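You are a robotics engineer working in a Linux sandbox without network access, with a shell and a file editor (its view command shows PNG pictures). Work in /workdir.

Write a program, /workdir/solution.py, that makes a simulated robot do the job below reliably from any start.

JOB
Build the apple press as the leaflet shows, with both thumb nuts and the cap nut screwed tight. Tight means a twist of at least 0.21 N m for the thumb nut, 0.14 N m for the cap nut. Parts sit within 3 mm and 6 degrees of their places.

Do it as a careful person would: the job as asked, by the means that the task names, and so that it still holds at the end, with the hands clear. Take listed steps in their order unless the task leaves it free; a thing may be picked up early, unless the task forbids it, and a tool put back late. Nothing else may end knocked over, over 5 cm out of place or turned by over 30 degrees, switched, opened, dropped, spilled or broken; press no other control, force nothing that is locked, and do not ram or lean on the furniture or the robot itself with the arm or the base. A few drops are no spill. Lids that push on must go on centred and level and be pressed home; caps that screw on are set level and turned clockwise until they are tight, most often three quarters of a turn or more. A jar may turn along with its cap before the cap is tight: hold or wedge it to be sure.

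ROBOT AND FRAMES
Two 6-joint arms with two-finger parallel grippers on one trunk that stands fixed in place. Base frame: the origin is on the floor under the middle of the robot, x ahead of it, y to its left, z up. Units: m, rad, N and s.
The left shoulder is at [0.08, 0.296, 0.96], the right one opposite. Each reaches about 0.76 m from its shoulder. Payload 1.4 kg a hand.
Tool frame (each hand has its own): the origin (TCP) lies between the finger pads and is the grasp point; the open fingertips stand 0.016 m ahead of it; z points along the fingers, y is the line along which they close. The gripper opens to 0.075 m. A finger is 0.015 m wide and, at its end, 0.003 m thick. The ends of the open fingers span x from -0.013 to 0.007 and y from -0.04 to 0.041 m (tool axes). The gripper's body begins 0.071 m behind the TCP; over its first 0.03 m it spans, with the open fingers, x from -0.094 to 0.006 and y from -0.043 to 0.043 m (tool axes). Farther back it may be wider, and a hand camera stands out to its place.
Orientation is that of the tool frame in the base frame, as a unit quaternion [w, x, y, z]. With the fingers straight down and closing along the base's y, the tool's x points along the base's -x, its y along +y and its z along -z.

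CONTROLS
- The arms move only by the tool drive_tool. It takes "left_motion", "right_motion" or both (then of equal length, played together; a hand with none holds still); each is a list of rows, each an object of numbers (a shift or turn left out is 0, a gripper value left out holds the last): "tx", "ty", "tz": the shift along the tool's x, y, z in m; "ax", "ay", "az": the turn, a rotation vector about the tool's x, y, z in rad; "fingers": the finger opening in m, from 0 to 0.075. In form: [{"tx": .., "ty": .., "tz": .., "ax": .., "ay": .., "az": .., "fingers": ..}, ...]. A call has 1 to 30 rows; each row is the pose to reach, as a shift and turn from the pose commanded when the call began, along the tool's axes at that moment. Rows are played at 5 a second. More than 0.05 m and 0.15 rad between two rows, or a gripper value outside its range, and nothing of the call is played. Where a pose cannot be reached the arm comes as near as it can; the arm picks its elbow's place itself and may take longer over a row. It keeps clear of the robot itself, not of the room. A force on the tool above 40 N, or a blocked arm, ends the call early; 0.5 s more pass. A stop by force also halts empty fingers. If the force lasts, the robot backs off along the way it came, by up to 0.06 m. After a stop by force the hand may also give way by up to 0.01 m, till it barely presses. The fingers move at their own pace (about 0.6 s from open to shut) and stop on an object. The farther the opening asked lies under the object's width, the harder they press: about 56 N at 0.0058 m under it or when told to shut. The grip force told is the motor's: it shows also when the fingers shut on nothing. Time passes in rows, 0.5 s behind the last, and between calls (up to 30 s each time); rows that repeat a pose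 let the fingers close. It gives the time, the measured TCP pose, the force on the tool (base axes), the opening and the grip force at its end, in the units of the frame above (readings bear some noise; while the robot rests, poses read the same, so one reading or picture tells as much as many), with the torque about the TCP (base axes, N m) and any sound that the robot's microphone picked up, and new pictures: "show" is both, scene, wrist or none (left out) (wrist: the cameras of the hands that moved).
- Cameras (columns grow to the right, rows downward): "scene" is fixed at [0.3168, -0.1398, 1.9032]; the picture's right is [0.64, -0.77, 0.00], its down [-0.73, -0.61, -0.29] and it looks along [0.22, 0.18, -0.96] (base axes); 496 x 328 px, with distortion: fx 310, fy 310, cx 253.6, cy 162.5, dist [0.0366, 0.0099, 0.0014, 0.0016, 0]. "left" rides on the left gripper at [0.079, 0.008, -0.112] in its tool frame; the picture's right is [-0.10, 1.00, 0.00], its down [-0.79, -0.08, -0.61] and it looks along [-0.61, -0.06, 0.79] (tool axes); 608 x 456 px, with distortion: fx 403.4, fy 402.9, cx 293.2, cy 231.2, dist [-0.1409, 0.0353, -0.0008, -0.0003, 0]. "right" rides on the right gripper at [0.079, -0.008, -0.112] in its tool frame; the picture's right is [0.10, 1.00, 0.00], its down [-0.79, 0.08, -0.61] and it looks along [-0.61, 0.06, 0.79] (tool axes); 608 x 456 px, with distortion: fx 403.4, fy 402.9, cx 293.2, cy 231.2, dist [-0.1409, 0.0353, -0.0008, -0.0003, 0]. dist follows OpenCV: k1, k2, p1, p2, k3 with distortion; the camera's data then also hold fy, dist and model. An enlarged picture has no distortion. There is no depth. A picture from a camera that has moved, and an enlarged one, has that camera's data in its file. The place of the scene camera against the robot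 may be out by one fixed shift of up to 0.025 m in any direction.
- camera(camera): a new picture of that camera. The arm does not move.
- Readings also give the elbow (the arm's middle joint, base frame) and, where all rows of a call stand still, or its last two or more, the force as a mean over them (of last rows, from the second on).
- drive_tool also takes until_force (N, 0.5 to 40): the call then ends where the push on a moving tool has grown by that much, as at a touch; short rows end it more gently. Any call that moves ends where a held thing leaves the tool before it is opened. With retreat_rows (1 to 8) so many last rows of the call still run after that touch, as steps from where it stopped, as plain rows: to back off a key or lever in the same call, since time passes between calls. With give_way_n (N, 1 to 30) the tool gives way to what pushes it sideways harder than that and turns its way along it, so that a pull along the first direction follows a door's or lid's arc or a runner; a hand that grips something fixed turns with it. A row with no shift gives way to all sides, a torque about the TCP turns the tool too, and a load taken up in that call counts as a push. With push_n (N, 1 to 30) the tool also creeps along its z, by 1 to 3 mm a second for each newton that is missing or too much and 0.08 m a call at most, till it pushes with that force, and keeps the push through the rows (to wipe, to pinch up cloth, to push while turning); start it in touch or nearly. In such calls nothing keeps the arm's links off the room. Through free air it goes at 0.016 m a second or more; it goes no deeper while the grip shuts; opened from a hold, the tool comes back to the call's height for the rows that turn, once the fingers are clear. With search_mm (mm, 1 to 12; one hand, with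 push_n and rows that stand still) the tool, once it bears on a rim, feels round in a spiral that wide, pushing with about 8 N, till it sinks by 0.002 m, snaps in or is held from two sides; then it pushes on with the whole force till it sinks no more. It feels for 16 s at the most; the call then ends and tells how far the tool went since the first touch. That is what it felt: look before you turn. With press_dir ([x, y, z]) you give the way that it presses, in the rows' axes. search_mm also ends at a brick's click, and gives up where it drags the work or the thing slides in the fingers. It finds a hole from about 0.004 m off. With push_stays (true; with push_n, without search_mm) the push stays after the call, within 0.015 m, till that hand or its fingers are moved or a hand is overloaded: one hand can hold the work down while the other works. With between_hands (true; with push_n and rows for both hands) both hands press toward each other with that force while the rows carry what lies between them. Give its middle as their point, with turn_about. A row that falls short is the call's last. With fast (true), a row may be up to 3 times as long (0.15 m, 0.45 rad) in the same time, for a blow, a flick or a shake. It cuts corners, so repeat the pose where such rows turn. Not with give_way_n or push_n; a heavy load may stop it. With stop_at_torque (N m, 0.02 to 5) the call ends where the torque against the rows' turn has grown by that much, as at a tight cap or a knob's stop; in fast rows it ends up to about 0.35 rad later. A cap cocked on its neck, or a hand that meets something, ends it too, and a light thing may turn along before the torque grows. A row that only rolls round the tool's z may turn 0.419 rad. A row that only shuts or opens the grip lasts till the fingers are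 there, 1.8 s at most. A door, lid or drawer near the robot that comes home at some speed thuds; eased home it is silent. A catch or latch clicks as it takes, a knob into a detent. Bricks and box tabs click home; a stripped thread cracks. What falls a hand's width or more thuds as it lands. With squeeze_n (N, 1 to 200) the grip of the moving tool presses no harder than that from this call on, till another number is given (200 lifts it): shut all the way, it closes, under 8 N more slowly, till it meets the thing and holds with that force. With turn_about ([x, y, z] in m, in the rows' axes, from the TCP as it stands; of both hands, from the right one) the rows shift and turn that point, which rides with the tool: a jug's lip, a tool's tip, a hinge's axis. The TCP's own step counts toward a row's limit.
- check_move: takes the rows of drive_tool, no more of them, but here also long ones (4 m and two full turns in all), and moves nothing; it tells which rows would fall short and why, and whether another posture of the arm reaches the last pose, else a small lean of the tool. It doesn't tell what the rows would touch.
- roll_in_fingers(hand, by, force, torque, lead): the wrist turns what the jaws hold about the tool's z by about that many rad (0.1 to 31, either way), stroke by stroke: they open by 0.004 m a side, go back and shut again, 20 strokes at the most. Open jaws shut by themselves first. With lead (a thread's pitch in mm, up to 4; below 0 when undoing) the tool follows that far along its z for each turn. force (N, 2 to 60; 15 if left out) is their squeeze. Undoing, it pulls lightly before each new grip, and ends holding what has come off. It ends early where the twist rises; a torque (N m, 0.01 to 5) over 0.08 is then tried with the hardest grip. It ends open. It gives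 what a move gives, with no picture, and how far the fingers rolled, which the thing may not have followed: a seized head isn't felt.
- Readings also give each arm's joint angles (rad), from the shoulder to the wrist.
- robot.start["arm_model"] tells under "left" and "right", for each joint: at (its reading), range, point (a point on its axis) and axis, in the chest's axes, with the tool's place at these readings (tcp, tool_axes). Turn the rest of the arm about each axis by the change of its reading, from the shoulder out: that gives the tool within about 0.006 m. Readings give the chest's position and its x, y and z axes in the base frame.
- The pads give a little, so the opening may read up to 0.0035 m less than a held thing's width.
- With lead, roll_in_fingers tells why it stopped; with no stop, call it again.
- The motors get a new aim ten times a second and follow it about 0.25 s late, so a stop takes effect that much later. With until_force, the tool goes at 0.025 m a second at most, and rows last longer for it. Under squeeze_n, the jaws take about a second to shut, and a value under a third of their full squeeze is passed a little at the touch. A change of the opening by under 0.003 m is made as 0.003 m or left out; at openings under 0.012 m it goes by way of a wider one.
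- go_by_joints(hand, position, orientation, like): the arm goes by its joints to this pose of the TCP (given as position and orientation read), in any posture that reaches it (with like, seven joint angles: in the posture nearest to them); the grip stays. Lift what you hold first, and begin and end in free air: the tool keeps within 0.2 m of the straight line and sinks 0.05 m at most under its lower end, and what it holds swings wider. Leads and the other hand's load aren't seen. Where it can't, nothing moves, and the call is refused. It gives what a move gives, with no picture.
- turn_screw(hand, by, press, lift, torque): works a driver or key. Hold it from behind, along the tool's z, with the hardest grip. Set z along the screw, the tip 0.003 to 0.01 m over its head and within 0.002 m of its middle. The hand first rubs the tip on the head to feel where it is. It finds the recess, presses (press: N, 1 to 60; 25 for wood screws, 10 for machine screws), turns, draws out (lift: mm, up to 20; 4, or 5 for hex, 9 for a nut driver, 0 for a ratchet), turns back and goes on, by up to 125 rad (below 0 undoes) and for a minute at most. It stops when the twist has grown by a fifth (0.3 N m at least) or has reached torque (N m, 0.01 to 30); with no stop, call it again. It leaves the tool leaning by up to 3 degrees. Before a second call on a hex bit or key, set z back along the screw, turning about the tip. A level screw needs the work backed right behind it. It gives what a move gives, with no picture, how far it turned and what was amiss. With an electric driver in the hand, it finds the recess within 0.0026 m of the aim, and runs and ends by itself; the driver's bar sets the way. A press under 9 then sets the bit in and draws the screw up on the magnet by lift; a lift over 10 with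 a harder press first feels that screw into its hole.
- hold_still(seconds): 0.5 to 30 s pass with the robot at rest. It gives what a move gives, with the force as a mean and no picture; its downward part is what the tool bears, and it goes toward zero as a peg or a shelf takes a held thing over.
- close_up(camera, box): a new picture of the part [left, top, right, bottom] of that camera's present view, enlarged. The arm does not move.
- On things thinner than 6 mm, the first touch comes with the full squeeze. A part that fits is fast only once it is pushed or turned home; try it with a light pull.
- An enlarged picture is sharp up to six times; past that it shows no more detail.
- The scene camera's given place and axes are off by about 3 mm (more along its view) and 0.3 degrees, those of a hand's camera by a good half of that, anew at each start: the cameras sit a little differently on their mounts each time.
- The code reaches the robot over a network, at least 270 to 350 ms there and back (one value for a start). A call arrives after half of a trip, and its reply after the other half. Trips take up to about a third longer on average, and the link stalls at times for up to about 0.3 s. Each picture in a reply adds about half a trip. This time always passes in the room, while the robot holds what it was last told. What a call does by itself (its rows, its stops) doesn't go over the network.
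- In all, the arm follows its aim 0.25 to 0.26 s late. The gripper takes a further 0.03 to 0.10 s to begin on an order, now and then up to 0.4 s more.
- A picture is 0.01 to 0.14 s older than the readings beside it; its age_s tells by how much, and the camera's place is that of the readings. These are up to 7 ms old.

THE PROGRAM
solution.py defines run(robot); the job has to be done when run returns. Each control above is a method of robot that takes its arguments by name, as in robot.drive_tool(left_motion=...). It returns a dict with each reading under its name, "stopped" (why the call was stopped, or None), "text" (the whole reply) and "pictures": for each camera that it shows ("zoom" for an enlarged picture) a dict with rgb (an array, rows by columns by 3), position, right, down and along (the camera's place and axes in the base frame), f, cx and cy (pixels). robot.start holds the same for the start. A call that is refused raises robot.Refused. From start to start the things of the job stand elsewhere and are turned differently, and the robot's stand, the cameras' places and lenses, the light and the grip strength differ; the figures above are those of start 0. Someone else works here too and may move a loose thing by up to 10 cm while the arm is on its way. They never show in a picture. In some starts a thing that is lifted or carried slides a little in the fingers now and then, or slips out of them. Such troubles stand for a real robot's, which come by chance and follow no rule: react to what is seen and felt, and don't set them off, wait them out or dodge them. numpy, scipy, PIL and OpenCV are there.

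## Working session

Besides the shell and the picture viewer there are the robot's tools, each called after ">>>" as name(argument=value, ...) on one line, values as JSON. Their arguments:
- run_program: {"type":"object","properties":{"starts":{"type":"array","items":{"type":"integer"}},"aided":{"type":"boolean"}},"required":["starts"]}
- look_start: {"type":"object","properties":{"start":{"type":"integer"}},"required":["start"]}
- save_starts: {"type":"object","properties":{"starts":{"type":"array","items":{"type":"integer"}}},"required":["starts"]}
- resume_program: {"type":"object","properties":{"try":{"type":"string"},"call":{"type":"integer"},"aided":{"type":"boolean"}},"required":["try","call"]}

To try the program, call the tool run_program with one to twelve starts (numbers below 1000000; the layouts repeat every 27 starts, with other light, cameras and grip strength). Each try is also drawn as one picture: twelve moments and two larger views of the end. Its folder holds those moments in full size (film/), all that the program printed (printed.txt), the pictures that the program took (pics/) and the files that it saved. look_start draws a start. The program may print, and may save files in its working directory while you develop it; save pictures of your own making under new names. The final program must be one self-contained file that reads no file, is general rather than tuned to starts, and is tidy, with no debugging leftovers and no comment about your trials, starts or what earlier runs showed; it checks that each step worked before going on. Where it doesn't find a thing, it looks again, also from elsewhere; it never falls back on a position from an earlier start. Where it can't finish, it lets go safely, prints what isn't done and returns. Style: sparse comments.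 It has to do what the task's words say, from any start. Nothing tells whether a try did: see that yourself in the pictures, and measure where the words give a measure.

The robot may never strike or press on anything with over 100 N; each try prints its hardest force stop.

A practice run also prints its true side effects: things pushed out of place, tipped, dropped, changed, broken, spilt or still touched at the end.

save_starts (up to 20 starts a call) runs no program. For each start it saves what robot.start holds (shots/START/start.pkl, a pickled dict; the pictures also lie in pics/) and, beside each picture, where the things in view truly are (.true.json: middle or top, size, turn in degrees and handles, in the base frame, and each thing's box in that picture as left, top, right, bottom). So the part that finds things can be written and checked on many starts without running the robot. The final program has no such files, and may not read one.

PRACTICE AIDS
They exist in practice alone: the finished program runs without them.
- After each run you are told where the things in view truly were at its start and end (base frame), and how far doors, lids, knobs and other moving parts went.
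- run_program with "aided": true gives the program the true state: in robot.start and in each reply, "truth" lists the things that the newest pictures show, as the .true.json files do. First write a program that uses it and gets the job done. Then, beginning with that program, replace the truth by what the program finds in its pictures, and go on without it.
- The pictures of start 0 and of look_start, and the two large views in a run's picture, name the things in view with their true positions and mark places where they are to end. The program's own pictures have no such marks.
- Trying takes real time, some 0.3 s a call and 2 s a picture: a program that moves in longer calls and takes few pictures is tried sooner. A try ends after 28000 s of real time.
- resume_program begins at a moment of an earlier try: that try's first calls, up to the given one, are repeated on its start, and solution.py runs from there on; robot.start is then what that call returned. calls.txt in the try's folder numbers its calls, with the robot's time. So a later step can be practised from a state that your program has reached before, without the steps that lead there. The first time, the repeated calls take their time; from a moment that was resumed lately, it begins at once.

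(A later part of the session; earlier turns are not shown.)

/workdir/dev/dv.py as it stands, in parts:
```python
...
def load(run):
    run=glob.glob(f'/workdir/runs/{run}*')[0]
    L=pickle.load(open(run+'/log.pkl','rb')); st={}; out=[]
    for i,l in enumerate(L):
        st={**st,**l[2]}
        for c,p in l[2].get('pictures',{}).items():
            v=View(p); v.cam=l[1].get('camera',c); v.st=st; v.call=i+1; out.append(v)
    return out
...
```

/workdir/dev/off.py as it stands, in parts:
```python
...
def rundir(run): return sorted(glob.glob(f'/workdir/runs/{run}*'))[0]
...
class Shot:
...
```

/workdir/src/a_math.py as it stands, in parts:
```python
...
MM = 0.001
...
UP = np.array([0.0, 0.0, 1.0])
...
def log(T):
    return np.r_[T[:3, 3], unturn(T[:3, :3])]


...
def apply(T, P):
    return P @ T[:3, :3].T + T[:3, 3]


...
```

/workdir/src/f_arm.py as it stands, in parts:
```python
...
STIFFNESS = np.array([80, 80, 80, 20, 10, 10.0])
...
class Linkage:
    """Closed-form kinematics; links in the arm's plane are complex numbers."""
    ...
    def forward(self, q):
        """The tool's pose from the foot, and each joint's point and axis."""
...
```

```bash
cd /workdir && cat src/j_handle.py src/k_job.py dev/steps.py dev/wrap.py dev/off.py dev/ed.py
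```

```text
# ---------------------------------------------------------------- handling

class Moved(Setback):
    def __init__(self, body):
        super().__init__(f'the {body.name} is not where it was')
        self.body = body


class Handler:
    """Picks parts up and sets them in, guided by the cameras."""

    def __init__(self, world, eyes):
        self.world, self.eyes = world, eyes

    def confirm(self, arm, body):
        bodies = [body.parent, body] if body.parent else [body]
        if self.eyes.look(arm.camera, bodies, corners(body), 30)[-1].quality < 0.58:
            raise Moved(body)

    def reach(self, arm, body, grip):
        arm.make_room([body.T @ grip.T, moved(body.T @ grip.T, 0.08 * UP)])
        arm.travel(moved(body.T @ grip.T, STANDOFF * UP), grip.opening)
        self.confirm(arm, body)
        if norm((body.T @ grip.T - arm.T)[:2, 3]) > 2 * MM:
            arm.glide(moved(body.T @ grip.T, 0.8 * STANDOFF * UP))
            self.confirm(arm, body)
        arm.glide(body.T @ grip.T, 0.25)
        note('reach miss', mmdeg(inv(body.T @ grip.T) @ arm.T))  # dev
        if norm((body.T @ grip.T - arm.T)[:3, 3]) > 4 * MM:
            arm.glide(moved(arm.T, STANDOFF * UP))
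            raise Setback(f'the fingers met something at the {body.name}')

    def close(self, arm, grip, squeeze=200):
        reply = arm.grip(0, 1, squeeze_n=squeeze)
        note('closed', round(arm.width / MM, 1), 'of', grip.width / MM, reply[arm.side + '_grasp_force'])  # dev
        return abs(arm.width - grip.width + 1.5 * MM) < 3.5 * MM

    def take(self, arm, body, grip, lift):
        self.reach(arm, body, grip)
        G = flat(*grip.point, grip.heading)
        pads = inv(grip.T) @ G
        askew = log(inv(arm.T @ pads) @ body.T @ G)
        if not self.close(arm, grip):
            arm.grip(grip.opening)
            arm.glide(moved(arm.T, STANDOFF * UP))
            raise Moved(body)
        A = adjoint(G)
        body.put(arm, pads @ exp(askew * [1, 0, 1, 0, 1, grip.round]) @ inv(G),
                 A @ spread((1.5, 0.5), 1.5, (2, 3), 2) @ A.T)
        arm.held, arm.slide = body, A @ spread((1, 0.1), 1, (0.5, 1.5), 0.5) @ A.T
        arm.glide(moved(arm.T, lift * UP))

    def error(self, task, body, seat):
        """The part's offset from its seat, in the seat's frame."""
        return log(inv(task.frame() @ seat) @ body.T)

    def aim(self, task, body, seat, height):
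        return task.frame() @ flat(z=height) @ seat @ inv(body.rel)

    def watch(self, task, body, seat):
        around = apply(task.frame() @ seat, level(ngon(0.03, 8), 0))
        for camera in (task.arm.camera, task.arm.other.camera):
            self.eyes.look(camera, task.marks + [body], np.vstack([corners(body), around]), 25)
        T, A = body.relative(task.parent)
        note('  error', mmdeg(inv(seat) @ T), 'sd', np.sqrt(np.diag(A @ self.world.P @ A.T)) / np.r_[[MM] * 3, [DEG] * 3])  # dev

    def lower(self, task, body, seat, height, force, speed=0.1):
        arm = task.arm
        path = arm.line(self.aim(task, body, seat, height), speed)
        path = np.vstack([path, path[-1:]])
        reply = arm.push(path, np.outer(np.linspace(0, 1, len(path) + 1)[1:] ** 2, -force * UP), body.rel[:3, 3])
        note('  lowered to', round(height / MM, 1), force, mmdeg(exp(self.error(task, body, seat))), reply[arm.side + '_contact_force'])  # dev
        return self.error(task, body, seat)[2]

    def enter(self, task, body, seat):
        """Brings the part into the mouth of its seat; all joints keep their direction on the way."""
        arm = task.arm
        arm.make_room([self.aim(task, body, seat, height) for height in (task.release, task.entry + 0.05)])
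        hover = self.aim(task, body, seat, task.entry + 0.02)
        q = arm.solve(hover)[0]
        aside = np.cross(UP, hover[:3, 3] - arm.linkage.foot)
        aside *= np.sign(q[0] - arm.angles[0]) / norm(aside)
        height = self.hover_height(task, body, seat)
        arm.travel(moved(self.aim(task, body, seat, height), 0.007 * aside))
        mouth = task.frame() @ flat(z=task.entry) @ seat
        rim = level(1.1 * body.shape.corners[body.shape.corners[:, 2] < 1.5 * MM, :2], MM)
        stand_by(arm.other, np.vstack([apply(mouth, rim), apply(mouth, rim + 0.012 * UP), apply(body.T, rim)]))
        body.loosen(4 * arm.slide)
        self.watch(task, body, seat)
        for _ in range(8):
            arm.glide(moved(self.aim(task, body, seat, task.entry + 0.011), 0.0025 * aside), 0.3)
            body.loosen(arm.slide)
            self.watch(task, body, seat)
            self.creep(task, body, seat, task.entry + 0.003)
            self.watch(task, body, seat)  # dev
            if self.creep(task, body, seat, task.entry - 0.005, 1.5) < task.entry - 0.003:
                return
            self.watch(task, body, seat)  # dev
            arm.glide(moved(self.aim(task, body, seat, task.entry + 0.022), 0.005 * aside), 0.3)
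        raise Setback(f'the {body.name} does not go in')

    def hover_height(self, task, body, seat):
        """The lowest height from which on up the part has room to be a little off."""
        heights = task.entry + np.arange(0.02, 0.125, 0.01)
        gaps = np.array([task.arm.clearance(task.arm.solve(self.aim(task, body, seat, height))[0]) for height in heights])
        tight = np.flatnonzero(gaps < 0.011)
        return heights[min(tight[-1] + 1, len(heights) - 1)] if len(tight) else heights[0]

    def creep(self, task, body, seat, height, force=0.0):
        reply = task.arm.steer(body.rel[:3, 3], (task.frame() @ seat)[:3, 3] + height * UP, -force * UP)
        note('  crept to', round(height / MM, 1), force, mmdeg(exp(self.error(task, body, seat))), reply[task.arm.side + '_contact_force'])  # dev
        return self.error(task, body, seat)[2]

    def let_go(self, task, body, grip, seat):
        arm = task.arm
        arm.relax()
        arm.held = None
        body.put(task.parent, seat, task.play)
        arm.grip(grip.loose, 2)
        arm.glide(moved(arm.T, (task.entry - task.release + 0.015) * UP), 0.25)

    def fit(self, task):
        body, grip, seat = task.plan()
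        note('plan', body.name, f'cost {task.cost:.1f} pitch {grip.pitch / DEG:.0f} width {grip.width / MM}', grip.point)  # dev
        self.take(task.arm, body, grip, task.lift)
        self.enter(task, body, seat)
        self.lower(task, body, seat, task.release, task.force, 0.2)
        self.let_go(task, body, grip, seat)
        self.watch(task, body, seat)
        return body

    def haul(self, stand, arm, grip, poses):
        self.reach(arm, stand, grip)
        if self.close(arm, grip):
            shift = arm.T[:3, 3] - (poses[0] @ grip.T)[:3, 3]
            path = arm.timed([arm.solve(moved(T @ grip.T, shift))[0] for T in poses], 0.3)
            path = np.vstack([[arm.angles] * 2, path, path[-1:]])
            way = (poses[-1] @ grip.T - poses[0] @ grip.T)[:3, 3]
            reply = arm.push(path, np.outer(np.minimum(np.arange(1, len(path) + 1) / 3, 1), 23 * way / norm(way)), PAD)
            note('hauled', mmdeg(inv(poses[-1] @ grip.T) @ arm.T), reply[arm.side + '_contact_force'])  # dev
            arm.relax()
            stand.put(None, moved(poses[-1], (arm.T - poses[-1] @ grip.T)[:3, 3] * [1, 1, 0]), spread(8, 0.3, 0.05, 5))
        arm.grip(grip.opening, 2)
        arm.glide(moved(arm.T, STANDOFF * UP))
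        self.eyes.look(arm.camera, [stand])


# ---------------------------------------------------------------- the job

class Job:
    def __init__(self, robot):
        self.robot, self.world = robot, World()
        self.world.floor = TABLE + 0.14
        self.left, self.right = (Arm(self.world, robot, side) for side in ('left', 'right'))
        self.eyes = Eyes(self.world, robot)
        self.finder, self.handler = Finder(self.world, self.eyes), Handler(self.world, self.eyes)
        self.progress = 0

    def every(self, kind):
        return [body for body in self.world.bodies if body.kind is kind]

    def one(self, kind):
        return self.every(kind)[0]

    def find_stand(self):
        scene = self.eyes.scene
        for _ in range(3):
            self.stand = self.finder.discover(self.eyes.shoot(scene), STAND)
            if self.stand:
                return
        raise Setback('the stand is not in sight')

    def calibrate(self, arm):
        target = self.stand.T[:3, 3] + 0.08 * UP
        for distance, steep, swing, roll in ((0.4, 45, 0, 0), (0.33, 55, 25, -25), (0.33, 35, -20, 30)):
            go_and_see(arm, target, distance, steep, arm.sign * swing, arm.sign * roll)
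            self.eyes.look(arm.camera, [self.stand, arm.hand])

    def survey(self, arm, wanted, spots):
        for x, y in spots:
            missing = [kind for kind in dict.fromkeys(wanted) if len(self.every(kind)) < wanted.count(kind)]
            if not missing:
                return
            try:
                go_and_see(arm, np.array([x, y, TABLE]), 0.42, 20 + 70 * (x - 0.42))
            except Setback:
                continue
            view = self.eyes.shoot(arm.camera)
            for body in [self.stand] + self.every(RING):
                self.world.observe(view, body)
            for kind in missing:
                while len(self.every(kind)) < wanted.count(kind) and self.finder.discover(view, kind):
                    pass
        if any(len(self.every(kind)) < wanted.count(kind) for kind in wanted):
            raise Setback('a part is not in sight')

    def look_around(self):
        self.find_stand()
        if self.right.T[1, 3] > -0.2:
            self.right.park()
        self.calibrate(self.left)
        self.survey(self.left, [FULL_RACK, BEAM], [(0.45, 0.26), (0.68, 0.26), (0.56, 0.36), (0.38, 0.2), (0.74, 0.12)])
        self.left.park()
        self.calibrate(self.right)
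        self.survey(self.right, [RING, WHEEL, HOOP, PLATE, NUT, NUT, CAP],
                    [(0.66, -0.32), (0.53, -0.27), (0.41, -0.25), (0.68, -0.46), (0.45, -0.42), (0.45, -0.08),
                     (0.66, -0.18), (0.58, -0.42), (0.35, -0.3)])
        rack, beam = self.one(FULL_RACK), self.one(BEAM)
        rack.kind, rack.shape = RACK, RACK.shape
        for x, y in SLOTS:
            self.finder.add(STAVE, rack, flat(x, y, STAVE.foot), spread(0.9, 0.2, 0.4, 1))
        self.finder.add(REST, None, grounded(beam.T, TABLE), spread(2, 0.3, 0.05, 1))
        self.world.floor = TABLE

    def draw_stand_near(self):
        plan = plan_haul(self.world, self.stand)
        if plan:
            self.handler.haul(self.stand, *plan)

    def relocate(self, body):
        """Seeks a part round where it was last seen."""
        last = body.T
        x, y = last[:2, 3]
        arm = self.left if y > 0.1 else self.right
        self.world.bodies.remove(body)
        for distance, steep, swing in ((0.42, 20 + 70 * (x - 0.42), 0), (0.4, 40, 25), (0.4, 40, -25)):
            go_and_see(arm, np.array([x, y, TABLE]), distance, steep, swing)
            view = self.eyes.shoot(arm.camera)
            self.world.observe(view, self.stand)
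            found = self.finder.spot(view, body.kind, (x - 0.14, x + 0.14, y - 0.14, y + 0.14))
            if found:
                self.world.bodies.append(body)
                body.put(None, *found[:2])
                self.world.observe(found[2], body)
                return
        raise Setback(f'the {body.name} is lost')

    def attempt(self, step):
        for _ in range(3):
            try:
                return step()
            except Moved as trouble:
                note(trouble)  # dev
                self.relocate(trouble.body)
        raise Setback('gave up')

    def fit_ring(self):
        self.handler.fit(Task(self.right, self.every(RING), wall_grips(57.15, 19, 20.8), self.stand, eight(39.8), 21.4, 13))

    def fit_stave(self):
        ring, staves = self.one(RING), self.every(STAVE)
        placed = [stave for stave in staves if stave.parent is ring]
        pockets = [P @ flat(57.15 * MM) for P in eight(0)]
        pockets = [P for P in pockets if all(norm((P - stave.rel)[:2, 3]) > 0.02 for stave in placed)]
        P = max(pockets, key=lambda P: norm(((ring.T @ P)[:3, 3] - self.left.linkage.foot)[:2]))
        ring.loosen(spread(0.3, 0.05, 0.05, 0.2))
        self.handler.fit(StaveTask(self.left, [stave for stave in staves if stave not in placed], stave_grips(), ring,
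                                   [P, P @ flat(yaw=np.pi)], 19.8, force=6, marks=[self.stand]))

    def fit_hoop(self):
        self.handler.fit(Task(self.right, self.every(HOOP), wall_grips(62.75, 25.2, 2.8), self.one(RING), eight(94.5), 15.5, 1,
                              force=8, marks=[self.stand] + self.every(STAVE)))

    def fit_plate(self):
        seats = [flat(z=61.2 * MM, yaw=k * np.pi / 12) for k in range(24)]
        self.handler.fit(Task(self.right, self.every(PLATE), round_grips(62, 26.3, 9), self.stand, seats, 102, 12,
                              marks=self.every(HOOP)))

    def fit_beam(self):
        self.handler.fit(Task(self.left, self.every(BEAM), round_grips(34, 15.8, 9), self.stand, eight(185)[::4], 27,
                              force=8, lift=45, marks=self.every(HOOP)))

    def steps(self):
        return ([('look', self.look_around), ('stand', self.draw_stand_near), ('ring', self.fit_ring)]
                + [(f'stave{k + 1}', self.fit_stave) for k in range(8)]
                + [('hoop', self.fit_hoop), ('plate', self.fit_plate), ('beam', self.fit_beam)])


def eight(z):
    return [flat(z=z * MM, yaw=k * np.pi / 4) for k in range(8)]


def run(robot):
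    if 'arm_model' in robot.start and not RESUME:
        job = Job(robot)
    else:
        job = pickle.load(open(RESUME, 'rb'))
        robot.n = int(RESUME.split('ck_')[1][:4])
    for name, step in job.steps()[job.progress:]:
        tell('STEP', name)
        job.attempt(step)
        job.progress += 1
        checkpoint(job, name)
        if name == UNTIL:
            break


# ---- development only
import pickle, time, sys, types, traceback
np.set_printoptions(precision=3, suppress=True, linewidth=170)
_m = types.ModuleType('sol'); _m.__dict__.update(globals()); sys.modules['sol'] = _m
LOG = []
class Recorder:
    def __init__(self, robot):
        self.__dict__.update(robot=robot, start=robot.start, Refused=robot.Refused, n=0, t=0, truth={})
        LOG.append(('start', {}, self.pack(robot.start), 0))
    def pack(self, r):
        return {k: (v if k != 'pictures' else {c: {a: (b if a != 'rgb' else cv2.imencode('.png', b, [16, 1])[1]) for a, b in p.items()} for c, p in v.items()}) for k, v in r.items()}
    def __getattr__(self, name):
        def call(**kw):
            t = time.time()
            try: r = getattr(self.robot, name)(**kw)
            except self.Refused as e:
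                self.n += 1; LOG.append((name, kw, {'refused': str(e)}, 0)); print('REFUSED', name, e); raise
            self.n += 1; self.t = r.get('time_s', self.t)
            LOG.append((name, kw, self.pack(r), time.time() - t))
            extra = [l for l in r['text'].split('\n') if not l.startswith(('left', 'right', 'time_s', 'chest', 'truth'))] if name not in ('camera', 'close_up') else []
            if r.get('stopped') or extra: note(f'  {name}:', r.get('stopped'), '|'.join(extra)[:300])
            return r
        return call
    def __reduce__(self): return (_same_robot, ())
def _same_robot(): return _m.ROBOT
_m._same_robot = _same_robot; _m.Recorder = Recorder
NOTES = sys.stdout if 'Fake' in sys.modules['__main__'].__dict__ or 'glob' in sys.modules['__main__'].__dict__ else open('notes.txt', 'w')
def note(*a): print(f'[{_m.ROBOT.n}] {_m.ROBOT.t:.0f}s', *a, flush=True, file=sys.stdout if NOTES.name != 'notes.txt' else NOTES)
def tell(*a): note(*a); print(f'[{_m.ROBOT.n}] {_m.ROBOT.t:.0f}s', *a, flush=True)
def mmdeg(T): return np.round(log(T) / np.r_[[MM] * 3, [DEG] * 3], 1).tolist()
def checkpoint(obj, name):
    pickle.dump(obj, open(f'ck_{_m.ROBOT.n:04d}_{name}.pkl', 'wb'))
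_NAMED = {k: v for k, v in globals().items() if isinstance(v, Kind)}
def _named(k): return _NAMED[k]
def _shape(k): return hand(k * MM) if isinstance(k, int) else _NAMED[k].shape
_m._named, _m._shape = _named, _shape
Kind.__reduce__ = lambda self: (_named, ([k for k, v in _NAMED.items() if v is self][0],))
Shape.__reduce__ = lambda self: (_shape, (([k for k, v in _NAMED.items() if v.shape is self] + [k for k, v in HANDS.items() if v is self])[0],))
MOVES = []
_follow = Arm.follow
def follow(self, path, *a, **k):
    q0 = self.angles.copy(); r = _follow(self, path, *a, **k)
    MOVES.append(dict(n=_m.ROBOT.n, side=self.side, q0=q0, path=np.array(path), cmd=self.command.copy(), q=self.q.copy(), ang=self.angles, drive=self.drive.copy(), fr=self.friction.copy(), bias=self.bias.copy(), held=self.held and self.held.name, free=k.get('free', True), miss=log(inv(self.place(path[-1])) @ self.T), dp=self.T[:3, 3] - self.place(path[-1])[:3, 3]))
    return r
Arm.follow = follow
_observe = World.observe
HOOK = None; SEEN = []
def observe(self, view, body, *a, **k):
    t = time.process_time(); m = _observe(self, view, body, *a, **k)
    if m.count >= 12: note(f'  see {view.camera.name} f{view.f[0]:.0f} {body.name}: n={m.count} q={m.quality:.2f} s={m.surprise:.1f}', 'ok' if m.good else 'BAD', mmdeg(inv(m.prior) @ m.T), f'{time.process_time() - t:.2f}s')
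    a = view.camera.parent
    SEEN.append(dict(n=_m.ROBOT.n, cam=view.camera.name, body=body.name, id=body.states.start, good=m.good, q=m.quality, s=m.surprise, count=m.count, T=m.T, prior=m.prior, S=m.S, info=m.information,
                     camT=view.camera.T.copy(), all=[(b.kind, b.T.copy(), b is body) for b in self.bodies], hands=[(x.hand.shape, x.T.copy()) for x in self.arms],
                     joints=a and a.q.copy(), play=a and a.play.copy(), drive=a and a.drive.copy(), held=a and a.held and a.held.name))
    if HOOK: HOOK(self, view, body, m)
    return m
World.observe = observe
_run = run
def run(robot):
    _m.ROBOT = Recorder(robot)
    try:
        _run(_m.ROBOT)
    finally:
        if type(robot).__name__ != 'Fake': pickle.dump((LOG, MOVES), open('log.pkl', 'wb')); pickle.dump(SEEN, open('seen.pkl', 'wb'))
# offline helpers: exec this after building
import glob, os, json, sys
__name__ = 'sol'
exec(compile(open('/workdir/solution.py').read(), '/workdir/solution.py', 'exec'))
def rundir(run): return sorted(glob.glob(f'/workdir/runs/{run}*'))[0]
def unpack(r):
    r = dict(r)
    if 'pictures' in r: r['pictures'] = {c: {**p, 'rgb': cv2.imdecode(p['rgb'], 1)} for c, p in r['pictures'].items()}
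    return r
class Done(BaseException): pass
class Fake:
    fake = True
    class Refused(Exception): pass
    def __init__(self, run, stop=10**9):
        self.L, self.M = pickle.load(open(rundir(run) + '/log.pkl', 'rb')); self.start = unpack(self.L[0][2]); self.i = 0; self.stop = stop
    def __getattr__(self, name):
        def call(**kw):
            self.i += 1
            if self.i >= len(self.L) or self.i > self.stop: raise Done()
            n, _, r, _ = self.L[self.i]
            if (n in ('camera', 'close_up')) != (name in ('camera', 'close_up')): print('DIVERGED at', self.i, n, name); raise Done()
            if 'refused' in r: raise self.Refused(r['refused'])
            r = unpack(r)
            if r.get('pictures'): p = list(r['pictures'].values())[0]; r['pictures'] = {k: p for k in ('zoom', 'left', 'right', 'scene')}
            return r
        return call
def replay(run_, stop=10**9):
    try: run(Fake(run_, stop))
    except Done: pass
def canvas(view, sc=1.0, gam=0.7):
    im = (255 * (view.rgb[:, :, ::-1] / 255.) ** gam).astype(np.uint8)
    return cv2.resize(im, None, fx=sc, fy=sc, interpolation=cv2.INTER_CUBIC if sc >= 1 else cv2.INTER_AREA)
def draw(im, m, sc=1.0, col=(0, 255, 0), T=None):
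    if not hasattr(m, 'P'): return im
    for u in m.view.pixels(apply(m.T if T is None else T, m.P)): cv2.circle(im, tuple(np.round(((u + .5) * sc - .5) * 16).astype(int)), 11, col, -1, cv2.LINE_AA, 4)
    return im
def sheet(I, cols, name='tmp/s.png'):
    H = max(i.shape[0] for i in I); W = max(i.shape[1] for i in I)
    I = [cv2.copyMakeBorder(i, 0, H - i.shape[0], 0, W - i.shape[1], 0) for i in I]
    while len(I) % cols: I.append(I[0] * 0)
    cv2.imwrite('/workdir/' + name, np.vstack([np.hstack(I[i:i + cols]) for i in range(0, len(I), cols)]))
def truth_of(s):
    T = {}
    for c in ('scene', 'left', 'right'):
        for t in json.load(open(f'/workdir/shots/{s % 27}/pics/000_{c}.true.json'))['things']: T.setdefault(t['name'], set()).add((*t['centre'], t['yaw']))
    return T
class Shot:
    def __init__(self, s): self.start = pickle.load(open(f'/workdir/shots/{s}/start.pkl', 'rb'))
import inspect, io, contextlib
def views_of(run_):
    """replays a run; gives {call: (view, camera pose, hand shape, hand pose)} and the world"""
    V = {}; W = []; old = Eyes.shoot
    def shoot(self, camera, *a, **k):
        v = old(self, camera, *a, **k); W[:] = [self.world]
        arm = camera.parent; v.T = camera.T.copy(); v.hand = [(arm.hand.shape, arm.T.copy())] if arm else []; V[_m.ROBOT.n] = v
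        return v
    Eyes.shoot = shoot
    global HOOK
    def HOOK(w, v, b, m): v.T = v.camera.T.copy()
    with contextlib.redirect_stdout(io.StringIO()): replay(run_)
    Eyes.shoot = old
    return V, W[0]
def seen_points(v, sh, T, others=(), px=5):
    eye = inv(T)[:3, 3]; P, D = sh.outline(eye, px * norm(eye - sh.centre) / v.f[0]); C = apply(T, P); uv = v.pixels(C)
    ok = v.inside(uv) & (C[:, 2] > 0.02); i = np.flatnonzero(ok); ok[i] = ~sh.hides(P[i], eye)
    for o, To in list(v.hand) + list(others):
        To = inv(To) @ v.T; i = np.flatnonzero(ok); ok[i] = ~o.hides(apply(To, C[i]), To[:3, 3], 0.3 * MM)
    t = v.pixels(apply(T, P + 1e-4 * D)) - uv; t /= norm(t)[:, None] + 1e-12
    return P, uv, np.c_[t[:, 1], -t[:, 0]], ok
def fit_dims(make, views, B, free, par={}, sched=(10, 7, 5, 3, 2, 1.5, 1.2), others=(), body_sd=(5, .3, .05, 3), view_sd=(0.7, 0.1), wp=0.2):
    par = {**{k: p.default for k, p in inspect.signature(make).parameters.items()}, **par}; p0 = dict(par); nf = len(free); nv = len(views)
    X = np.zeros(6 + 6 * nv); Lw = np.r_[np.full(nf, wp), 1 / np.diag(spread(*body_sd)), np.tile(1 / np.diag(spread(view_sd[0], view_sd[0], view_sd[1], view_sd[1])), nv)] * 8
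    def Tof(X, m): return exp(X[6 + 6 * m:12 + 6 * m]) @ inv(views[m].T) @ B @ exp(X[:6])
    div = Shape._divide
    for sig in sched:
        sh = make(**par); shs = [make(**{**par, k: par[k] + 0.02}) for k in free]; Js = []; pos = []; st = []
        for m, v in enumerate(views):
            T = Tof(X, m); rec = []
            def d1(l, s): rec.append(div(l, s)); return rec[-1]
            Shape._divide = staticmethod(d1); P, uv, n, ok = seen_points(v, sh, T, others); J = np.zeros((len(P), nf + len(X))); eye = inv(T)[:3, 3]
            for k, s2 in enumerate(shs):
                it = iter(rec); Shape._divide = staticmethod(lambda l, s: next(it)); P2 = s2.outline(eye, 5 * norm(eye - sh.centre) / v.f[0])[0]
                if len(P2) == len(P): J[:, k] = ((v.pixels(apply(T, P2)) - uv) * n).sum(1) / 0.02
            Shape._divide = staticmethod(div)
            for k in list(range(6)) + list(range(6 + 6 * m, 12 + 6 * m)):
                X2 = X.copy(); X2[k] += 1e-5; J[:, nf + k] = ((v.pixels(apply(Tof(X2, m), P)) - uv) * n).sum(1) / 1e-5
            a, b = v.peaks(uv[ok], n[ok], 31); Js.append(J[ok]); pos.append(a); st.append(b)
        J = np.vstack(Js); pos = np.vstack(pos); a = np.vstack(st); x = np.zeros(J.shape[1]); off = np.r_[[par[k] - p0[k] for k in free], X]
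        for it in range(8):
            w = a * np.exp(-.5 * ((pos - (J @ x)[:, None]) / sig) ** 2); Wt = w.sum(1); r = (w * pos).sum(1) / (Wt + 1e-9); Wt = Wt / (Wt + .15) / sig ** 2
            H = (J.T * Wt) @ J + np.diag(Lw); x = np.linalg.solve(H, (J.T * Wt) @ r - Lw * off)
        for k, key in enumerate(free): par[key] += x[k]
        X += x[nf:]
    sd = np.sqrt(np.diag(np.linalg.inv(H)) * 8)
    print(' '.join(f'{k}={par[k]:.2f}({sd[i]:.2f})' for i, k in enumerate(free)), 'inl', round(float((Wt * sig ** 2).mean()), 2), 'body', mmdeg(exp(X[:6])))
    return par, [Tof(X, m) for m in range(nv)], B @ exp(X[:6])
def overlay(v, sh, T, sc=1.0, others=(), im=None, col=(0, 255, 0)):
    im = canvas(v, sc) if im is None else im; P, uv, n, ok = seen_points(v, sh, T, others, 5 / sc)
    for u in uv[ok]: cv2.circle(im, tuple(np.round(((u + .5) * sc - .5) * 16).astype(int)), 11, col, -1, cv2.LINE_AA, 4)
    return im
def edit(p,*pairs):
    p='/workdir/'+p; s=open(p).read()
    for a,b in pairs:
        assert s.count(a)==1,(p,s.count(a),a)
        s=s.replace(a,b)
    open(p,'w').write(s)
```

```bash
cd /workdir && tail -22 runs/021_start3/notes.txt; ls runs/021_start0 runs/021_start3; cat > tmp/mv.py <<'EOF'
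import sys
exec(open('/workdir/dev/off.py').read())
L, M = pickle.load(open(rundir(sys.argv[1]) + '/log.pkl', 'rb'))
lo, hi = int(sys.argv[2]), int(sys.argv[3])
for m in M:
    if lo <= m['n'] <= hi:
        print(m['n'], m['side'], m['held'], 'free' if m['free'] else 'push', 'rows', len(m['path']), 'dp', (m['dp'] / MM).round(1))
        print('    move', ((m['path'][-1] - m['q0']) * 1e3).round(0), ' miss', ((m['ang'] - m['path'][-1]) * 1e3).round(1), ' cmd-q', ((m['cmd'] - m['q']) * 1e3).round(1))
        print('    drive', m['drive'].round(1), ' fr', (m['fr'] * 1e3).round(1), ' bias', (m['bias'] * 1e3).round(1), 'q', m['q'].round(2))
EOF
python tmp/mv.py 021_start0 35 60; python tmp/mv.py 021_start3 40 60
```

```text
[31] 60s   proposal plate 0.42 [ 0.42  -0.136]
[31] 60s   proposal plate 0.13 [ 0.43  -0.328]
[31] 60s   proposal plate 0.13 [ 0.41  -0.148]
[32] 60s   check plate q=0.81 s=0.7 share=1.00 0.4
[32] 60s   see right f1018 plate: n=349 q=0.81 s=0.7 ok [-0.0, 0.0, 0.2, 0.0, -0.0, -0.0] 0.16s
[32] 60s   proposal cap nut 0.21 [ 0.474 -0.231]
[32] 60s   proposal cap nut 0.2 [ 0.463 -0.242]
[32] 60s   proposal cap nut 0.16 [ 0.422 -0.368]
[33] 60s   check cap nut q=0.74 s=0.1 share=1.00 -0.04
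[33] 60s   see right f1700 cap nut: n=196 q=0.74 s=0.1 ok [-0.0, 0.0, 0.0, -0.0, 0.0, 0.0] 0.14s
[33] 60s STEP stand
[35] 70s   see left f403 stand: n=372 q=0.73 s=1.6 ok [-1.8, 0.5, 0.6, 0.2, 0.1, 0.1] 0.18s
[37] 73s   see left f403 stand: n=353 q=0.74 s=1.1 ok [0.7, -0.0, 0.3, 0.1, 0.0, -0.1] 0.16s
[38] 76s reach miss [-2.5, 0.0, -1.8, 0.1, -0.4, -0.1]
[39] 77s closed 27.0 of 27.0 56.8
[40] 83s hauled [-21.7, -5.5, 10.2, 1.6, -5.6, -0.1] [24.5, 2.1, -2.8]
[44] 89s   see left f403 stand: n=345 q=0.74 s=2.0 ok [0.1, 16.1, -0.1, -0.0, 0.0, -0.3] 0.30s
[44] 89s STEP ring
[44] 89s plan ring cost 2.4 pitch 40 width 20.8 [0.    0.057 0.019]
[46] 95s   see right f538 ring: n=397 q=0.81 s=3.1 ok [-3.7, -1.4, 0.6, -0.4, -0.4, -0.0] 0.26s
[48] 98s   see right f563 ring: n=485 q=0.79 s=1.9 ok [1.0, 0.3, 1.3, -0.1, -0.2, 0.2] 0.20s
[49] 101s reach miss [-4.4, -1.1, -2.8, 0.1, -0.4, -0.2]
runs/021_start0:
calls.txt
ck_0034_look.pkl
ck_0045_stand.pkl
film
film.png
log.pkl
notes.txt
pics
printed.txt
seen.pkl
solution.py

runs/021_start3:
calls.txt
ck_0033_look.pkl
ck_0044_stand.pkl
film
film.png
log.pkl
notes.txt
pics
printed.txt
seen.pkl
solution.py
35 left None free rows 15 dp [ 3.1 -3.3  1.4]
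    move [ 948.  969. -499. -634.  257.  660.]  miss [  1.9   9.9 -21.8   5.8   1.6   2.2]  cmd-q [  6.   17.3  -8.4 -17.4  10.2   9.1]
    drive [ 1.  1. -1. -1.  1.  1.]  fr [ 6.9 19.2 17.1 16.3 10.4  8.7]  bias [ 0.   2.7 -2.4  2.   0.5  1.5] q [0.66 0.75 1.39 0.56 1.8  0.64]
37 left None free rows 3 dp [-0.9  1.2 -3.5]
    move [  3.  -7.  48. -34.   1.  -1.]  miss [-0.6  6.7  1.4  0.4  1.2  2.6]  cmd-q [  7.6 -24.1  13.3 -14.6   9.6  -0.3]
    drive [ 1.  -1.   1.  -1.   1.   0.2]  fr [ 7.  19.2 16.9 16.3 10.4  8.7]  bias [ 0.2  2.7 -2.8  1.9  0.5  1.5] q [0.66 0.75 1.44 0.52 1.8  0.64]
39 left None free rows 5 dp [-0.2 -0.   0.2]
    move [  1.  37.  40. -86.   1.  -2.]  miss [-0.3 -0.6 -0.2  1.6 -1.1  2.5]  cmd-q [  7.5  22.5  14.4 -16.   12.7 -12.1]
    drive [ 1.  1.  1. -1.  1. -1.]  fr [ 7.  19.2 16.9 16.4 10.4  8.7]  bias [ 0.2  2.9 -2.7  1.6  0.5  1.5] q [0.66 0.79 1.48 0.44 1.8  0.64]
41 left None push rows 15 dp [29.7 -4.6 -0.7]
    move [  90. -225.  397. -164.   14.   37.]  miss [ -15.7   15.1   22.4 -165.6   44.9  -74.1]  cmd-q [ 0.2  2.9 -2.7  1.6  0.5  1.5]
    drive [ 1. -1.  1. -1.  1.  1.]  fr [ 7.  19.2 16.9 16.4 10.4  8.7]  bias [ 0.2  2.9 -2.7  1.6  0.5  1.5] q [0.74 0.58 1.9  0.11 1.86 0.6 ]
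42 left None push rows 1 dp [ 1.2 -0.6  0.6]
    move [0. 0. 0. 0. 0. 0.]  miss [ 0.  -0.7  1.2 -7.4  1.3 -2.9]  cmd-q [-2.3  5.  -4.4  9.3 -2.1  5.6]
    drive [0. 0. 0. 0. 0. 0.]  fr [ 7.  19.2 16.9 16.4 10.4  8.7]  bias [ 0.2  2.9 -2.7  1.6  0.5  1.5] q [0.74 0.58 1.9  0.1  1.86 0.6 ]
44 left None free rows 5 dp [-6.2  0.  -6. ]
    move [ -1. -75. -44. 118.  -0.  -1.]  miss [  0.5   8.5   4.2   9.4 -23.7  -1.2]  cmd-q [ -5.3 -24.8 -23.8   8.7  23.5   0.5]
    drive [-0.4 -1.  -1.   1.  -0.2 -0.3]  fr [ 7.  20.7 17.5 14.5 10.4  8.7]  bias [ 0.2  0.4 -3.7 -1.2  0.5  1.5] q [0.74 0.51 1.85 0.24 1.82 0.6 ]
46 right None free rows 12 dp [ 5.8 -3.3 -2. ]
    move [-186.  948. -755. -580. -106. -143.]  miss [  6.7  39.  -68.3  26.3  -0.6  13.4]  cmd-q [-13.  -17.1  48.  -41.9  -9.3 -24.6]
    drive [-1.  1. -1. -1. -1. -1.]  fr [ 5.9 16.9 17.7 18.3  9.6 12.1]  bias [ -2.6 -15.7  -2.6  -9.   -0.1  -3.6] q [-0.27  1.24  0.66  0.67  1.46 -0.13]
48 right None free rows 5 dp [ 5.2 -2.  -7.3]
    move [ -6. -54. 124. -73.  -1. -15.]  miss [  4.5  32.6 -33.3  -5.7  -1.7   6.9]  cmd-q [-13.  -65.2  48.4 -21.6  -8.  -22.6]
    drive [-1. -1.  1. -1. -1. -1.]  fr [ 6.3 21.4 17.7 17.7  9.6 12.6]  bias [ -3.4 -24.4  -2.6  -7.7  -0.1  -5. ] q [-0.27  1.22  0.74  0.6   1.46 -0.14]
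50 right None free rows 5 dp [ 9.4  0.4 13.5]
    move [ -5.  -1.  86. -82.   1.  -6.]  miss [  2.8   0.8 -44.3  12.3  -1.5   6.9]  cmd-q [-12.5 -35.1  59.5 -37.7   1.  -24.5]
    drive [-1.  -0.5  1.  -1.  -0.  -1. ]  fr [ 6.5 21.4 17.7 18.6  9.6 13. ]  bias [ -3.9 -24.4  -2.6 -10.1  -0.1  -6.2] q [-0.27  1.22  0.78  0.54  1.46 -0.14]
51 right None free rows 5 dp [7.3 2.4 3.9]
    move [  0. -33. -74. 107.   0.   0.]  miss [ -0.1  28.3 -63.3  14.5   1.   -0.2]  cmd-q [-10.3 -74.1  43.   -6.   -1.8 -17.9]
    drive [-0.9 -1.  -1.   1.   0.  -0.9]  fr [ 6.5 24.2 17.7 16.   9.6 13. ]  bias [ -3.9 -30.9  -2.6 -13.9  -0.1  -6.2] q [-0.27  1.21  0.64  0.66  1.46 -0.14]
40 left None push rows 21 dp [22.4 -6.6 -2.6]
    move [ 190. -357.  648. -231.   83.  239.]  miss [  -8.1   15.3   16.1 -130.7   34.6  -35. ]  cmd-q [ 100.6    2.1   71.9  307.2 -300.7   54.7]
    drive [ 1. -1.  1. -1.  1.  1.]  fr [ 5.5 19.3 14.2 15.  11.1 12.2]  bias [-0.6  3.1 -1.4 -1.7  2.  -0.2] q [0.75 0.66 1.76 0.29 1.87 0.66]
41 left None push rows 1 dp [ 5.8 -0.3  1.9]
    move [0. 0. 0. 0. 0. 0.]  miss [ -3.   -0.1   0.  -20.3  14.2   0. ]  cmd-q [  6.3   4.7  -1.1  18.9 -13.4  -0.6]
    drive [0. 0. 0. 0. 0. 0.]  fr [ 5.5 19.3 14.2 15.  11.1 12.2]  bias [-0.6  3.1 -1.4 -1.7  2.  -0.2] q [0.74 0.66 1.76 0.27 1.89 0.66]
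43 left None free rows 5 dp [-0.8  1.7 -5.4]
    move [ -0. -69. -43. 113.  -0.  -0.]  miss [-1.7 12.   0.6 -0.7 -0.3  0. ]  cmd-q [  3.3 -28.1 -16.2  13.9   2.6  -1.2]
    drive [-0.2 -1.  -1.   1.  -0.1 -0.2]  fr [ 5.5 21.5 14.3 15.1 11.1 12.2]  bias [-0.6 -0.3 -1.6 -1.6  2.  -0.2] q [0.74 0.6  1.72 0.39 1.88 0.66]
45 right None free rows 12 dp [ 3.  -1.2  6. ]
    move [ -62.  975. -713. -696.  367.  491.]  miss [  1.2  -2.7 -15.7   9.1  -5.9   0.9]  cmd-q [ -5.8  19.1  -7.1 -22.2  14.8  11. ]
    drive [-1.  1. -1. -1.  1.  1.]  fr [ 5.2 20.4 14.6  8.2 10.3  9.8]  bias [ 0.1 -2.5  1.5 -8.9  1.6  1.6] q [-0.16  1.16  0.83  0.49  1.92  0.47]
47 right None free rows 4 dp [-2.3  0.1 -7.6]
    move [  4. -20.  88. -69.   6.   3.]  miss [-0.1 11.8  2.7 -2.4  2.9  2.7]  cmd-q [  5.3 -34.8  13.5 -14.7   9.1   8.8]
    drive [ 1. -1.  1. -1.  1.  1.]  fr [ 5.2 22.4 14.3  8.  10.   9.8]  bias [ 0.1 -5.9  0.8 -8.3  0.9  1.6] q [-0.15  1.15  0.92  0.41  1.93  0.47]
49 right None free rows 5 dp [ 1.8 -0.1  4.7]
    move [ -1.  34.  19. -64.  -2.  -2.]  miss [ 1.  -5.4 -5.4  4.2  1.8  1.6]  cmd-q [  1.   21.8  20.5 -20.5  -2.6  -0.6]
    drive [ 0.3  1.   1.  -1.  -0.2 -0.1]  fr [ 5.2 23.1 14.8  8.3 10.   9.8]  bias [ 0.1 -4.7  1.9 -9.2  0.9  1.6] q [-0.15  1.17  0.94  0.35  1.93  0.47]
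50 right None free rows 5 dp [ 1.8  0.4 -3. ]
    move [  0. -54. -37.  91.   0.   0.]  miss [ -0.2   8.6  -2.1 -11.9  -0.2  -0.3]  cmd-q [  1.3 -36.4 -10.8  11.1   0.1   3.6]
    drive [ 0.5 -1.  -1.   1.  -0.1  0.1]  fr [ 5.2 24.2 14.5 10.6 10.   9.8]  bias [ 0.1 -6.5  2.4 -5.8  0.9  1.6] q [-0.15  1.13  0.9   0.43  1.93  0.47]
```

```bash
cd /workdir && ls runs | tr '\n' ' '; cat > tmp/lag.py <<'EOF'
import sys
exec(open('/workdir/dev/off.py').read())
import matplotlib; matplotlib.use('Agg'); import matplotlib.pyplot as plt
runs = sys.argv[1:]
fig, ax = plt.subplots(3, 2 * len(runs), figsize=(5 * len(runs) * 1.3, 11))
for r, run_ in enumerate(runs):
    L, M = pickle.load(open(rundir(run_) + '/log.pkl', 'rb'))
    for s, side in enumerate(('left', 'right')):
        for m in M:
            if m['side'] != side or not m['free']: continue
            q = m['q']; p = np.cumsum(q[1:4]); path = np.vstack([m['q0'], m['path']])
            load = [-0.264 * 2.2 * np.cos(p[0]) + 0.25 * 1.5 * -np.cos(p[1] - p[0] * 0), 0, 0]
            for k, j in enumerate((1, 2, 3)):
                d = np.diff(path[:, j]); sg = np.sign(d[np.abs(d) > 1e-5][-1]) if (np.abs(d) > 1e-5).any() else 0
                i = len(d)
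                while i > 0 and d[i - 1] * sg >= 0: i -= 1
                size = abs(d[i:].sum())
                if size < 0.01: continue
                ax[k, 2 * r + s].scatter(q[1], (m['cmd'] - m['q'])[j] * 1e3, c='r' if size < 0.04 else 'g' if size < 0.15 else 'b', marker='x' if m['held'] else 'o', s=18)
        for k in range(3): ax[k, 2 * r + s].grid(); ax[k, 2 * r + s].set_title(f'{run_} {side} j{k+1}', fontsize=9); ax[k, 2 * r + s].set_ylim(-45, 45)
plt.tight_layout(); plt.savefig('/workdir/tmp/s.png', dpi=75)
EOF
python -c "import matplotlib" && python tmp/lag.py 018_start0 019_start0 021_start3
```

```text
003_start1 004_start1 005_start0 006_start0 007_start0 008_start12 008_start19 009_start0 009_start16 009_start25 009_start7 010_start0 011_start0 012_start0 013_start0 014_start0 014_start9 015_start0 015_start9 016_start9 017_start16 017_start20 017_start3 017_start8 018_start0 018_start3 019_start0 020_start0 020_start9 021_start0 021_start3 Traceback (most recent call last):
  File "<string>", line 1, in <module>
    import matplotlib
ModuleNotFoundError: No module named 'matplotlib'
```

```bash
cd /workdir && cat > tmp/lag.py <<'EOF'
import sys
exec(open('/workdir/dev/off.py').read())
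def loads(lk, q):
    T, pts, axes = lk.forward(q)
    ms = [(1.4, (pts[1] + pts[2]) / 2), (1.0, (pts[2] + pts[3]) / 2), (0.8, pts[4]), (0.8, apply(T, np.array([-0.03, 0, -0.08])))]
    return np.array([sum(np.cross(axes[j], p - pts[j]) @ (9.81 * m * UP) for m, p in ms[min(max(j - 1, 0), 3):]) for j in range(6)])
for run_ in sys.argv[2:]:
    L, M = pickle.load(open(rundir(run_) + '/log.pkl', 'rb'))
    st = L[0][2]
    for side in ('left', 'right'):
        lk = Linkage(st['arm_model'][side], np.array(st['chest position']))
        for j in map(int, sys.argv[1]):
            out = []
            for m in M:
                if m['side'] != side or not m['free']: continue
                path = np.vstack([m['q0'], m['path']])
                d = np.diff(path[:, j]); sg = np.sign(d[np.abs(d) > 1e-5][-1]) if (np.abs(d) > 1e-5).any() else 0
                i = len(d)
                while i > 0 and d[i - 1] * sg >= 0: i -= 1
                size = abs(d[i:].sum())
                if size < 0.01: continue
                out.append((sg, loads(lk, m['q'])[j], (m['cmd'] - m['q'])[j] * 1e3, size * 1e3, m['n'], '*' if m['held'] else ''))
            for sg in (1, -1):
                print(run_, side[0], j, '+' if sg > 0 else '-', ' '.join(f'{a:.1f}:{b:.0f}({c:.0f}){h}' for s, a, b, c, n, h in sorted(out, key=lambda o: o[1]) if s == sg))
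EOF
python tmp/lag.py 12 018_start0 019_start0 021_start3 020_start9 017_start16
```

```text
018_start0 l 1 + -11.7:18(534) -11.4:24(40) -11.3:37(710) -11.3:20(977) -9.2:23(343)
018_start0 l 1 - -9.5:-24(75) -8.6:-24(157) -6.9:-14(395) -6.0:-18(745) -3.6:-11(988)
018_start0 l 2 + -6.2:17(558) -5.5:10(1188) -5.4:10(1034) -5.4:9(58)
018_start0 l 2 - -5.9:-26(251) -5.6:-26(549) -5.5:-23(492) -5.4:-44(950) -5.4:-8(1056) -5.3:-20(43)
018_start0 r 1 + -14.1:22(1394) -14.0:28(32) -11.0:25(259) -9.6:19(390)
018_start0 r 1 - -13.9:-26(15) -13.9:-45(38)* -9.7:-33(178) -9.4:-28(118) -7.5:-24(234) -3.7:-16(430)
018_start0 r 2 + -6.1:18(521) -6.0:-4(61) -6.0:4(27) -5.7:19(295) -5.4:13(408) -5.4:16(212)
018_start0 r 2 - -6.1:-15(1175) -6.0:-34(46)* -5.8:-25(533) -5.5:-20(635)
019_start0 l 1 + -13.0:25(45)* -12.8:18(603)* -10.5:26(51) -10.3:22(348) -7.9:17(491)
019_start0 l 1 - -10.4:-24(34)* -3.5:-9(742)
019_start0 l 2 + -5.5:8(562) -5.2:3(65)
019_start0 l 2 - -6.4:-25(125) -6.4:-19(487)* -6.3:-27(59)* -5.7:-21(359) -5.4:-21(124) -5.3:-26(68)*
019_start0 r 1 + -14.0:26(1394) -14.0:21(21) -12.6:17(31)* -12.5:13(260)* -6.7:14(268) -4.0:10(142)
019_start0 r 1 - -14.0:-57(38)* -14.0:-37(12) -12.7:-30(29)
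019_start0 r 2 + -6.0:18(58) -6.0:8(440)* -6.0:22(45) -5.8:16(320)
019_start0 r 2 - -6.1:-20(1175) -6.0:-12(44)* -6.0:-24(43) -6.0:-36(19)* -5.4:-21(79)
021_start3 l 1 + -12.8:25(36) -12.7:24(1156) -12.0:17(330) -10.3:20(109) -9.8:13(367) -9.2:21(297)
021_start3 l 1 - -10.0:-28(69) -6.3:-21(705) -3.7:-16(690)
021_start3 l 2 + -6.1:20(88) -5.7:8(18) -5.6:14(44) -5.4:18(626) -5.2:12(904)
021_start3 l 2 - -5.9:-22(232) -5.7:-19(868) -5.7:-7(308) -5.6:-9(675) -5.2:-16(43)
021_start3 r 1 + -14.0:19(975) -13.9:22(34) -12.2:8(341) -10.6:20(89) -9.6:25(337)
021_start3 r 1 - -13.9:-36(54) -13.8:-35(20) -11.0:-33(159) -7.0:-16(532)
021_start3 r 2 + -6.2:11(88) -6.1:13(88) -6.0:20(19) -5.5:8(758) -5.3:23(225)
021_start3 r 2 - -6.2:-7(713) -6.1:-11(37) -5.9:-27(446) -5.6:19(721)
020_start9 l 1 + -7.2:13(97)
020_start9 l 1 - 
020_start9 l 2 + 
020_start9 l 2 - 
020_start9 r 1 + 
020_start9 r 1 - 
020_start9 r 2 + 
020_start9 r 2 - 
017_start16 l 1 + -11.4:19(287) -9.8:18(87) -9.6:15(370) -9.0:19(279)
017_start16 l 1 - -6.0:-15(627) -3.6:-15(676)
017_start16 l 2 + -6.1:20(120) -5.3:22(587) -5.1:14(763)
017_start16 l 2 - -5.9:-16(220) -5.7:-14(306) -5.6:-10(592)
017_start16 r 1 + -11.3:21(472) -10.0:23(495) -9.0:23(318)
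017_start16 r 1 - -10.9:-23(46) -8.5:-26(146) -7.1:-24(515) -5.4:-19(163)
017_start16 r 2 + -6.1:20(539) -5.5:16(712) -5.3:-7(88) -5.2:11(119)
017_start16 r 2 - -5.8:-14(436) -5.5:-21(537) -5.4:-12(932)
```

```bash
cd /workdir && cat > tmp/stiff.py <<'EOF'
import sys
exec(open('/workdir/dev/off.py').read())
for run_ in sys.argv[1:]:
    L, M = pickle.load(open(rundir(run_) + '/log.pkl', 'rb'))
    st = L[0][2]
    if 'arm_model' not in st: continue
    X = []; Y = []
    for m in M:
        side = m['side']; lk = Linkage(st['arm_model'][side], np.array(st['chest position']))
        r = L[m['n']][2]
        T, pts, axes = lk.forward(m['q'])
        tau = np.cross(axes, T[:3, 3] - pts) @ np.array(r[side + '_contact_force']) + axes @ np.array(r[side + '_wrist_torque'])
        lag = m['cmd'] - m['q']
        if not m['free'] or m['n'] > 43: print(run_, m['n'], side, 'tau', tau.round(2), 'K lag', (-STIFFNESS * lag).round(2), r['stopped'])
EOF
python tmp/stiff.py 021_start3 021_start0; grep -n "" runs/021_start0/calls.txt | sed -n 38,47p | cut -c1-200
```

```text
021_start3 40 left tau [-7.83 -1.43 -5.32 -3.52  3.19 -0.45] K lag [-8.05 -0.17 -5.75 -6.14  3.01 -0.55] None
021_start3 41 left tau [-0.11  0.36 -0.84 -0.4   0.28 -0.01] K lag [-0.5  -0.37  0.09 -0.38  0.13  0.01] None
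021_start3 45 right tau [-0.2   1.2   3.01  2.78  0.22 -0.4 ] K lag [ 0.47 -1.53  0.57  0.44 -0.15 -0.11] None
021_start3 47 right tau [ 0.39 -1.27 -3.55 -3.05 -0.46  0.3 ] K lag [-0.43  2.78 -1.08  0.29 -0.09 -0.09] None
021_start3 49 right tau [ 0.4  -2.22 -1.54 -0.61 -0.04  0.08] K lag [-0.08 -1.75 -1.64  0.41  0.03  0.01] None
021_start3 50 right tau [-0.08  2.67  1.78  0.66 -0.13  0.  ] K lag [-0.1   2.91  0.86 -0.22 -0.   -0.04] None
021_start0 41 left tau [-0.64  0.03 -0.35  0.    0.45 -0.13] K lag [-0.01 -0.23  0.22 -0.03 -0.   -0.01] stopped in row 19 (left hand): the arm was blocked; the commanded pose is now the measured one
021_start0 42 left tau [-0.74  0.09 -0.07  0.11  0.33 -0.13] K lag [ 0.19 -0.4   0.35 -0.19  0.02 -0.06] None
021_start0 44 left tau [-0.14  2.    1.76  0.62  0.04 -0.05] K lag [ 0.43  1.98  1.91 -0.17 -0.24 -0.  ] None
021_start0 46 right tau [ 0.3   1.8   3.22  3.15 -0.09  0.18] K lag [ 1.04  1.37 -3.84  0.84  0.09  0.25] None
021_start0 48 right tau [ 0.1   0.51 -0.44 -0.79  0.05  0.02] K lag [ 1.04  5.22 -3.87  0.43  0.08  0.23] None
021_start0 50 right tau [ 0.8   0.15  0.39  0.42 -0.24  0.12] K lag [ 1.    2.81 -4.76  0.75 -0.01  0.25] None
021_start0 51 right tau [ 0.71  2.33  1.6   0.68 -0.16  0.1 ] K lag [ 0.82  5.93 -3.44  0.12  0.02  0.18] None
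38:38 75.1 s camera
39:39 77.6 s drive_tool
40:40 78.8 s drive_tool
41:41 84.0 s drive_tool
42:42 85.2 s drive_tool
43:43 86.6 s drive_tool
44:44 88.9 s drive_tool
45:45 89.2 s camera
46:46 95.6 s drive_tool
47:47 96.0 s close_up
```

```bash
cd /workdir && cat > tmp/stiff.py <<'EOF'
import sys
exec(open('/workdir/dev/off.py').read())
X = []; Y = []
for run_ in sys.argv[1:]:
    try: L, M = pickle.load(open(rundir(run_) + '/log.pkl', 'rb'))
    except Exception as e: continue
    st = L[0][2]
    if 'arm_model' not in st: st = Shot(int(run_.split('start')[1]) % 27).start
    for m in M:
        side = m['side']; lk = Linkage(st['arm_model'][side], np.array(st['chest position']))
        i = m['n'] - (m['n'] > len(L)) * 0
        r = [l[2] for l in L if side + '_position' in l[2] and np.allclose(lk.forward(m['q'])[0][:3, 3] + lk.foot, l[2][side + '_position'], atol=1e-5)]
        if not r or m['q'][2] < 1.0: continue
        r = r[0]
        T, pts, axes = lk.forward(m['q'])
        tau = np.cross(axes, T[:3, 3] - pts) @ np.array(r[side + '_contact_force']) + axes @ np.array(r[side + '_wrist_torque'])
        lag = m['cmd'] - m['q']
        if r['stopped']: continue
        X.append(-lag); Y.append(tau)
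        if abs(lag[3]) > 0.04: print(run_, m['n'], tau.round(2), (-STIFFNESS * lag).round(2))
X = np.array(X); Y = np.array(Y)
small = np.abs(X[:, 3]) < 0.04
for j in range(6):
    k = np.polyfit(X[small, j], Y[small, j], 1); print(j, k, np.std(Y[small, j] - np.polyval(k, X[small, j])), small.sum())
EOF
python tmp/stiff.py 021_start3 018_start0 018_start3 019_start0 017_start16 017_start20 017_start3 017_start8 016_start9 015_start0
```

```text
021_start3 40 [-7.83 -1.43 -5.32 -3.52  3.19 -0.45] [-8.05 -0.17 -5.75 -6.14  3.01 -0.55]
018_start0 40 [-5.14 -3.28 -7.48 -4.37  2.17 -0.53] [-5.08  0.01 -5.53 -7.07  1.93 -0.71]
018_start3 40 [-5.45 -2.22 -6.15 -3.58  2.44 -0.53] [-5.84 -0.57 -4.63 -4.89  2.42 -0.67]
016_start9 77 [-0.71 -3.95 -1.78  0.59  0.19 -0.01] [-0.44 -4.39 -1.78  1.05  0.05  0.02]
0 [43.08   0.022] 0.28296887999633596 138
1 [1.514 0.027] 1.2953812561495928 138
2 [127.603   0.107] 1.0137797954554013 138
3 [5.441 0.123] 1.6718479471561107 138
4 [-0.24  -0.018] 0.16833295527267583 138
5 [ 8.25 -0.02] 0.11425293742711227 138
```

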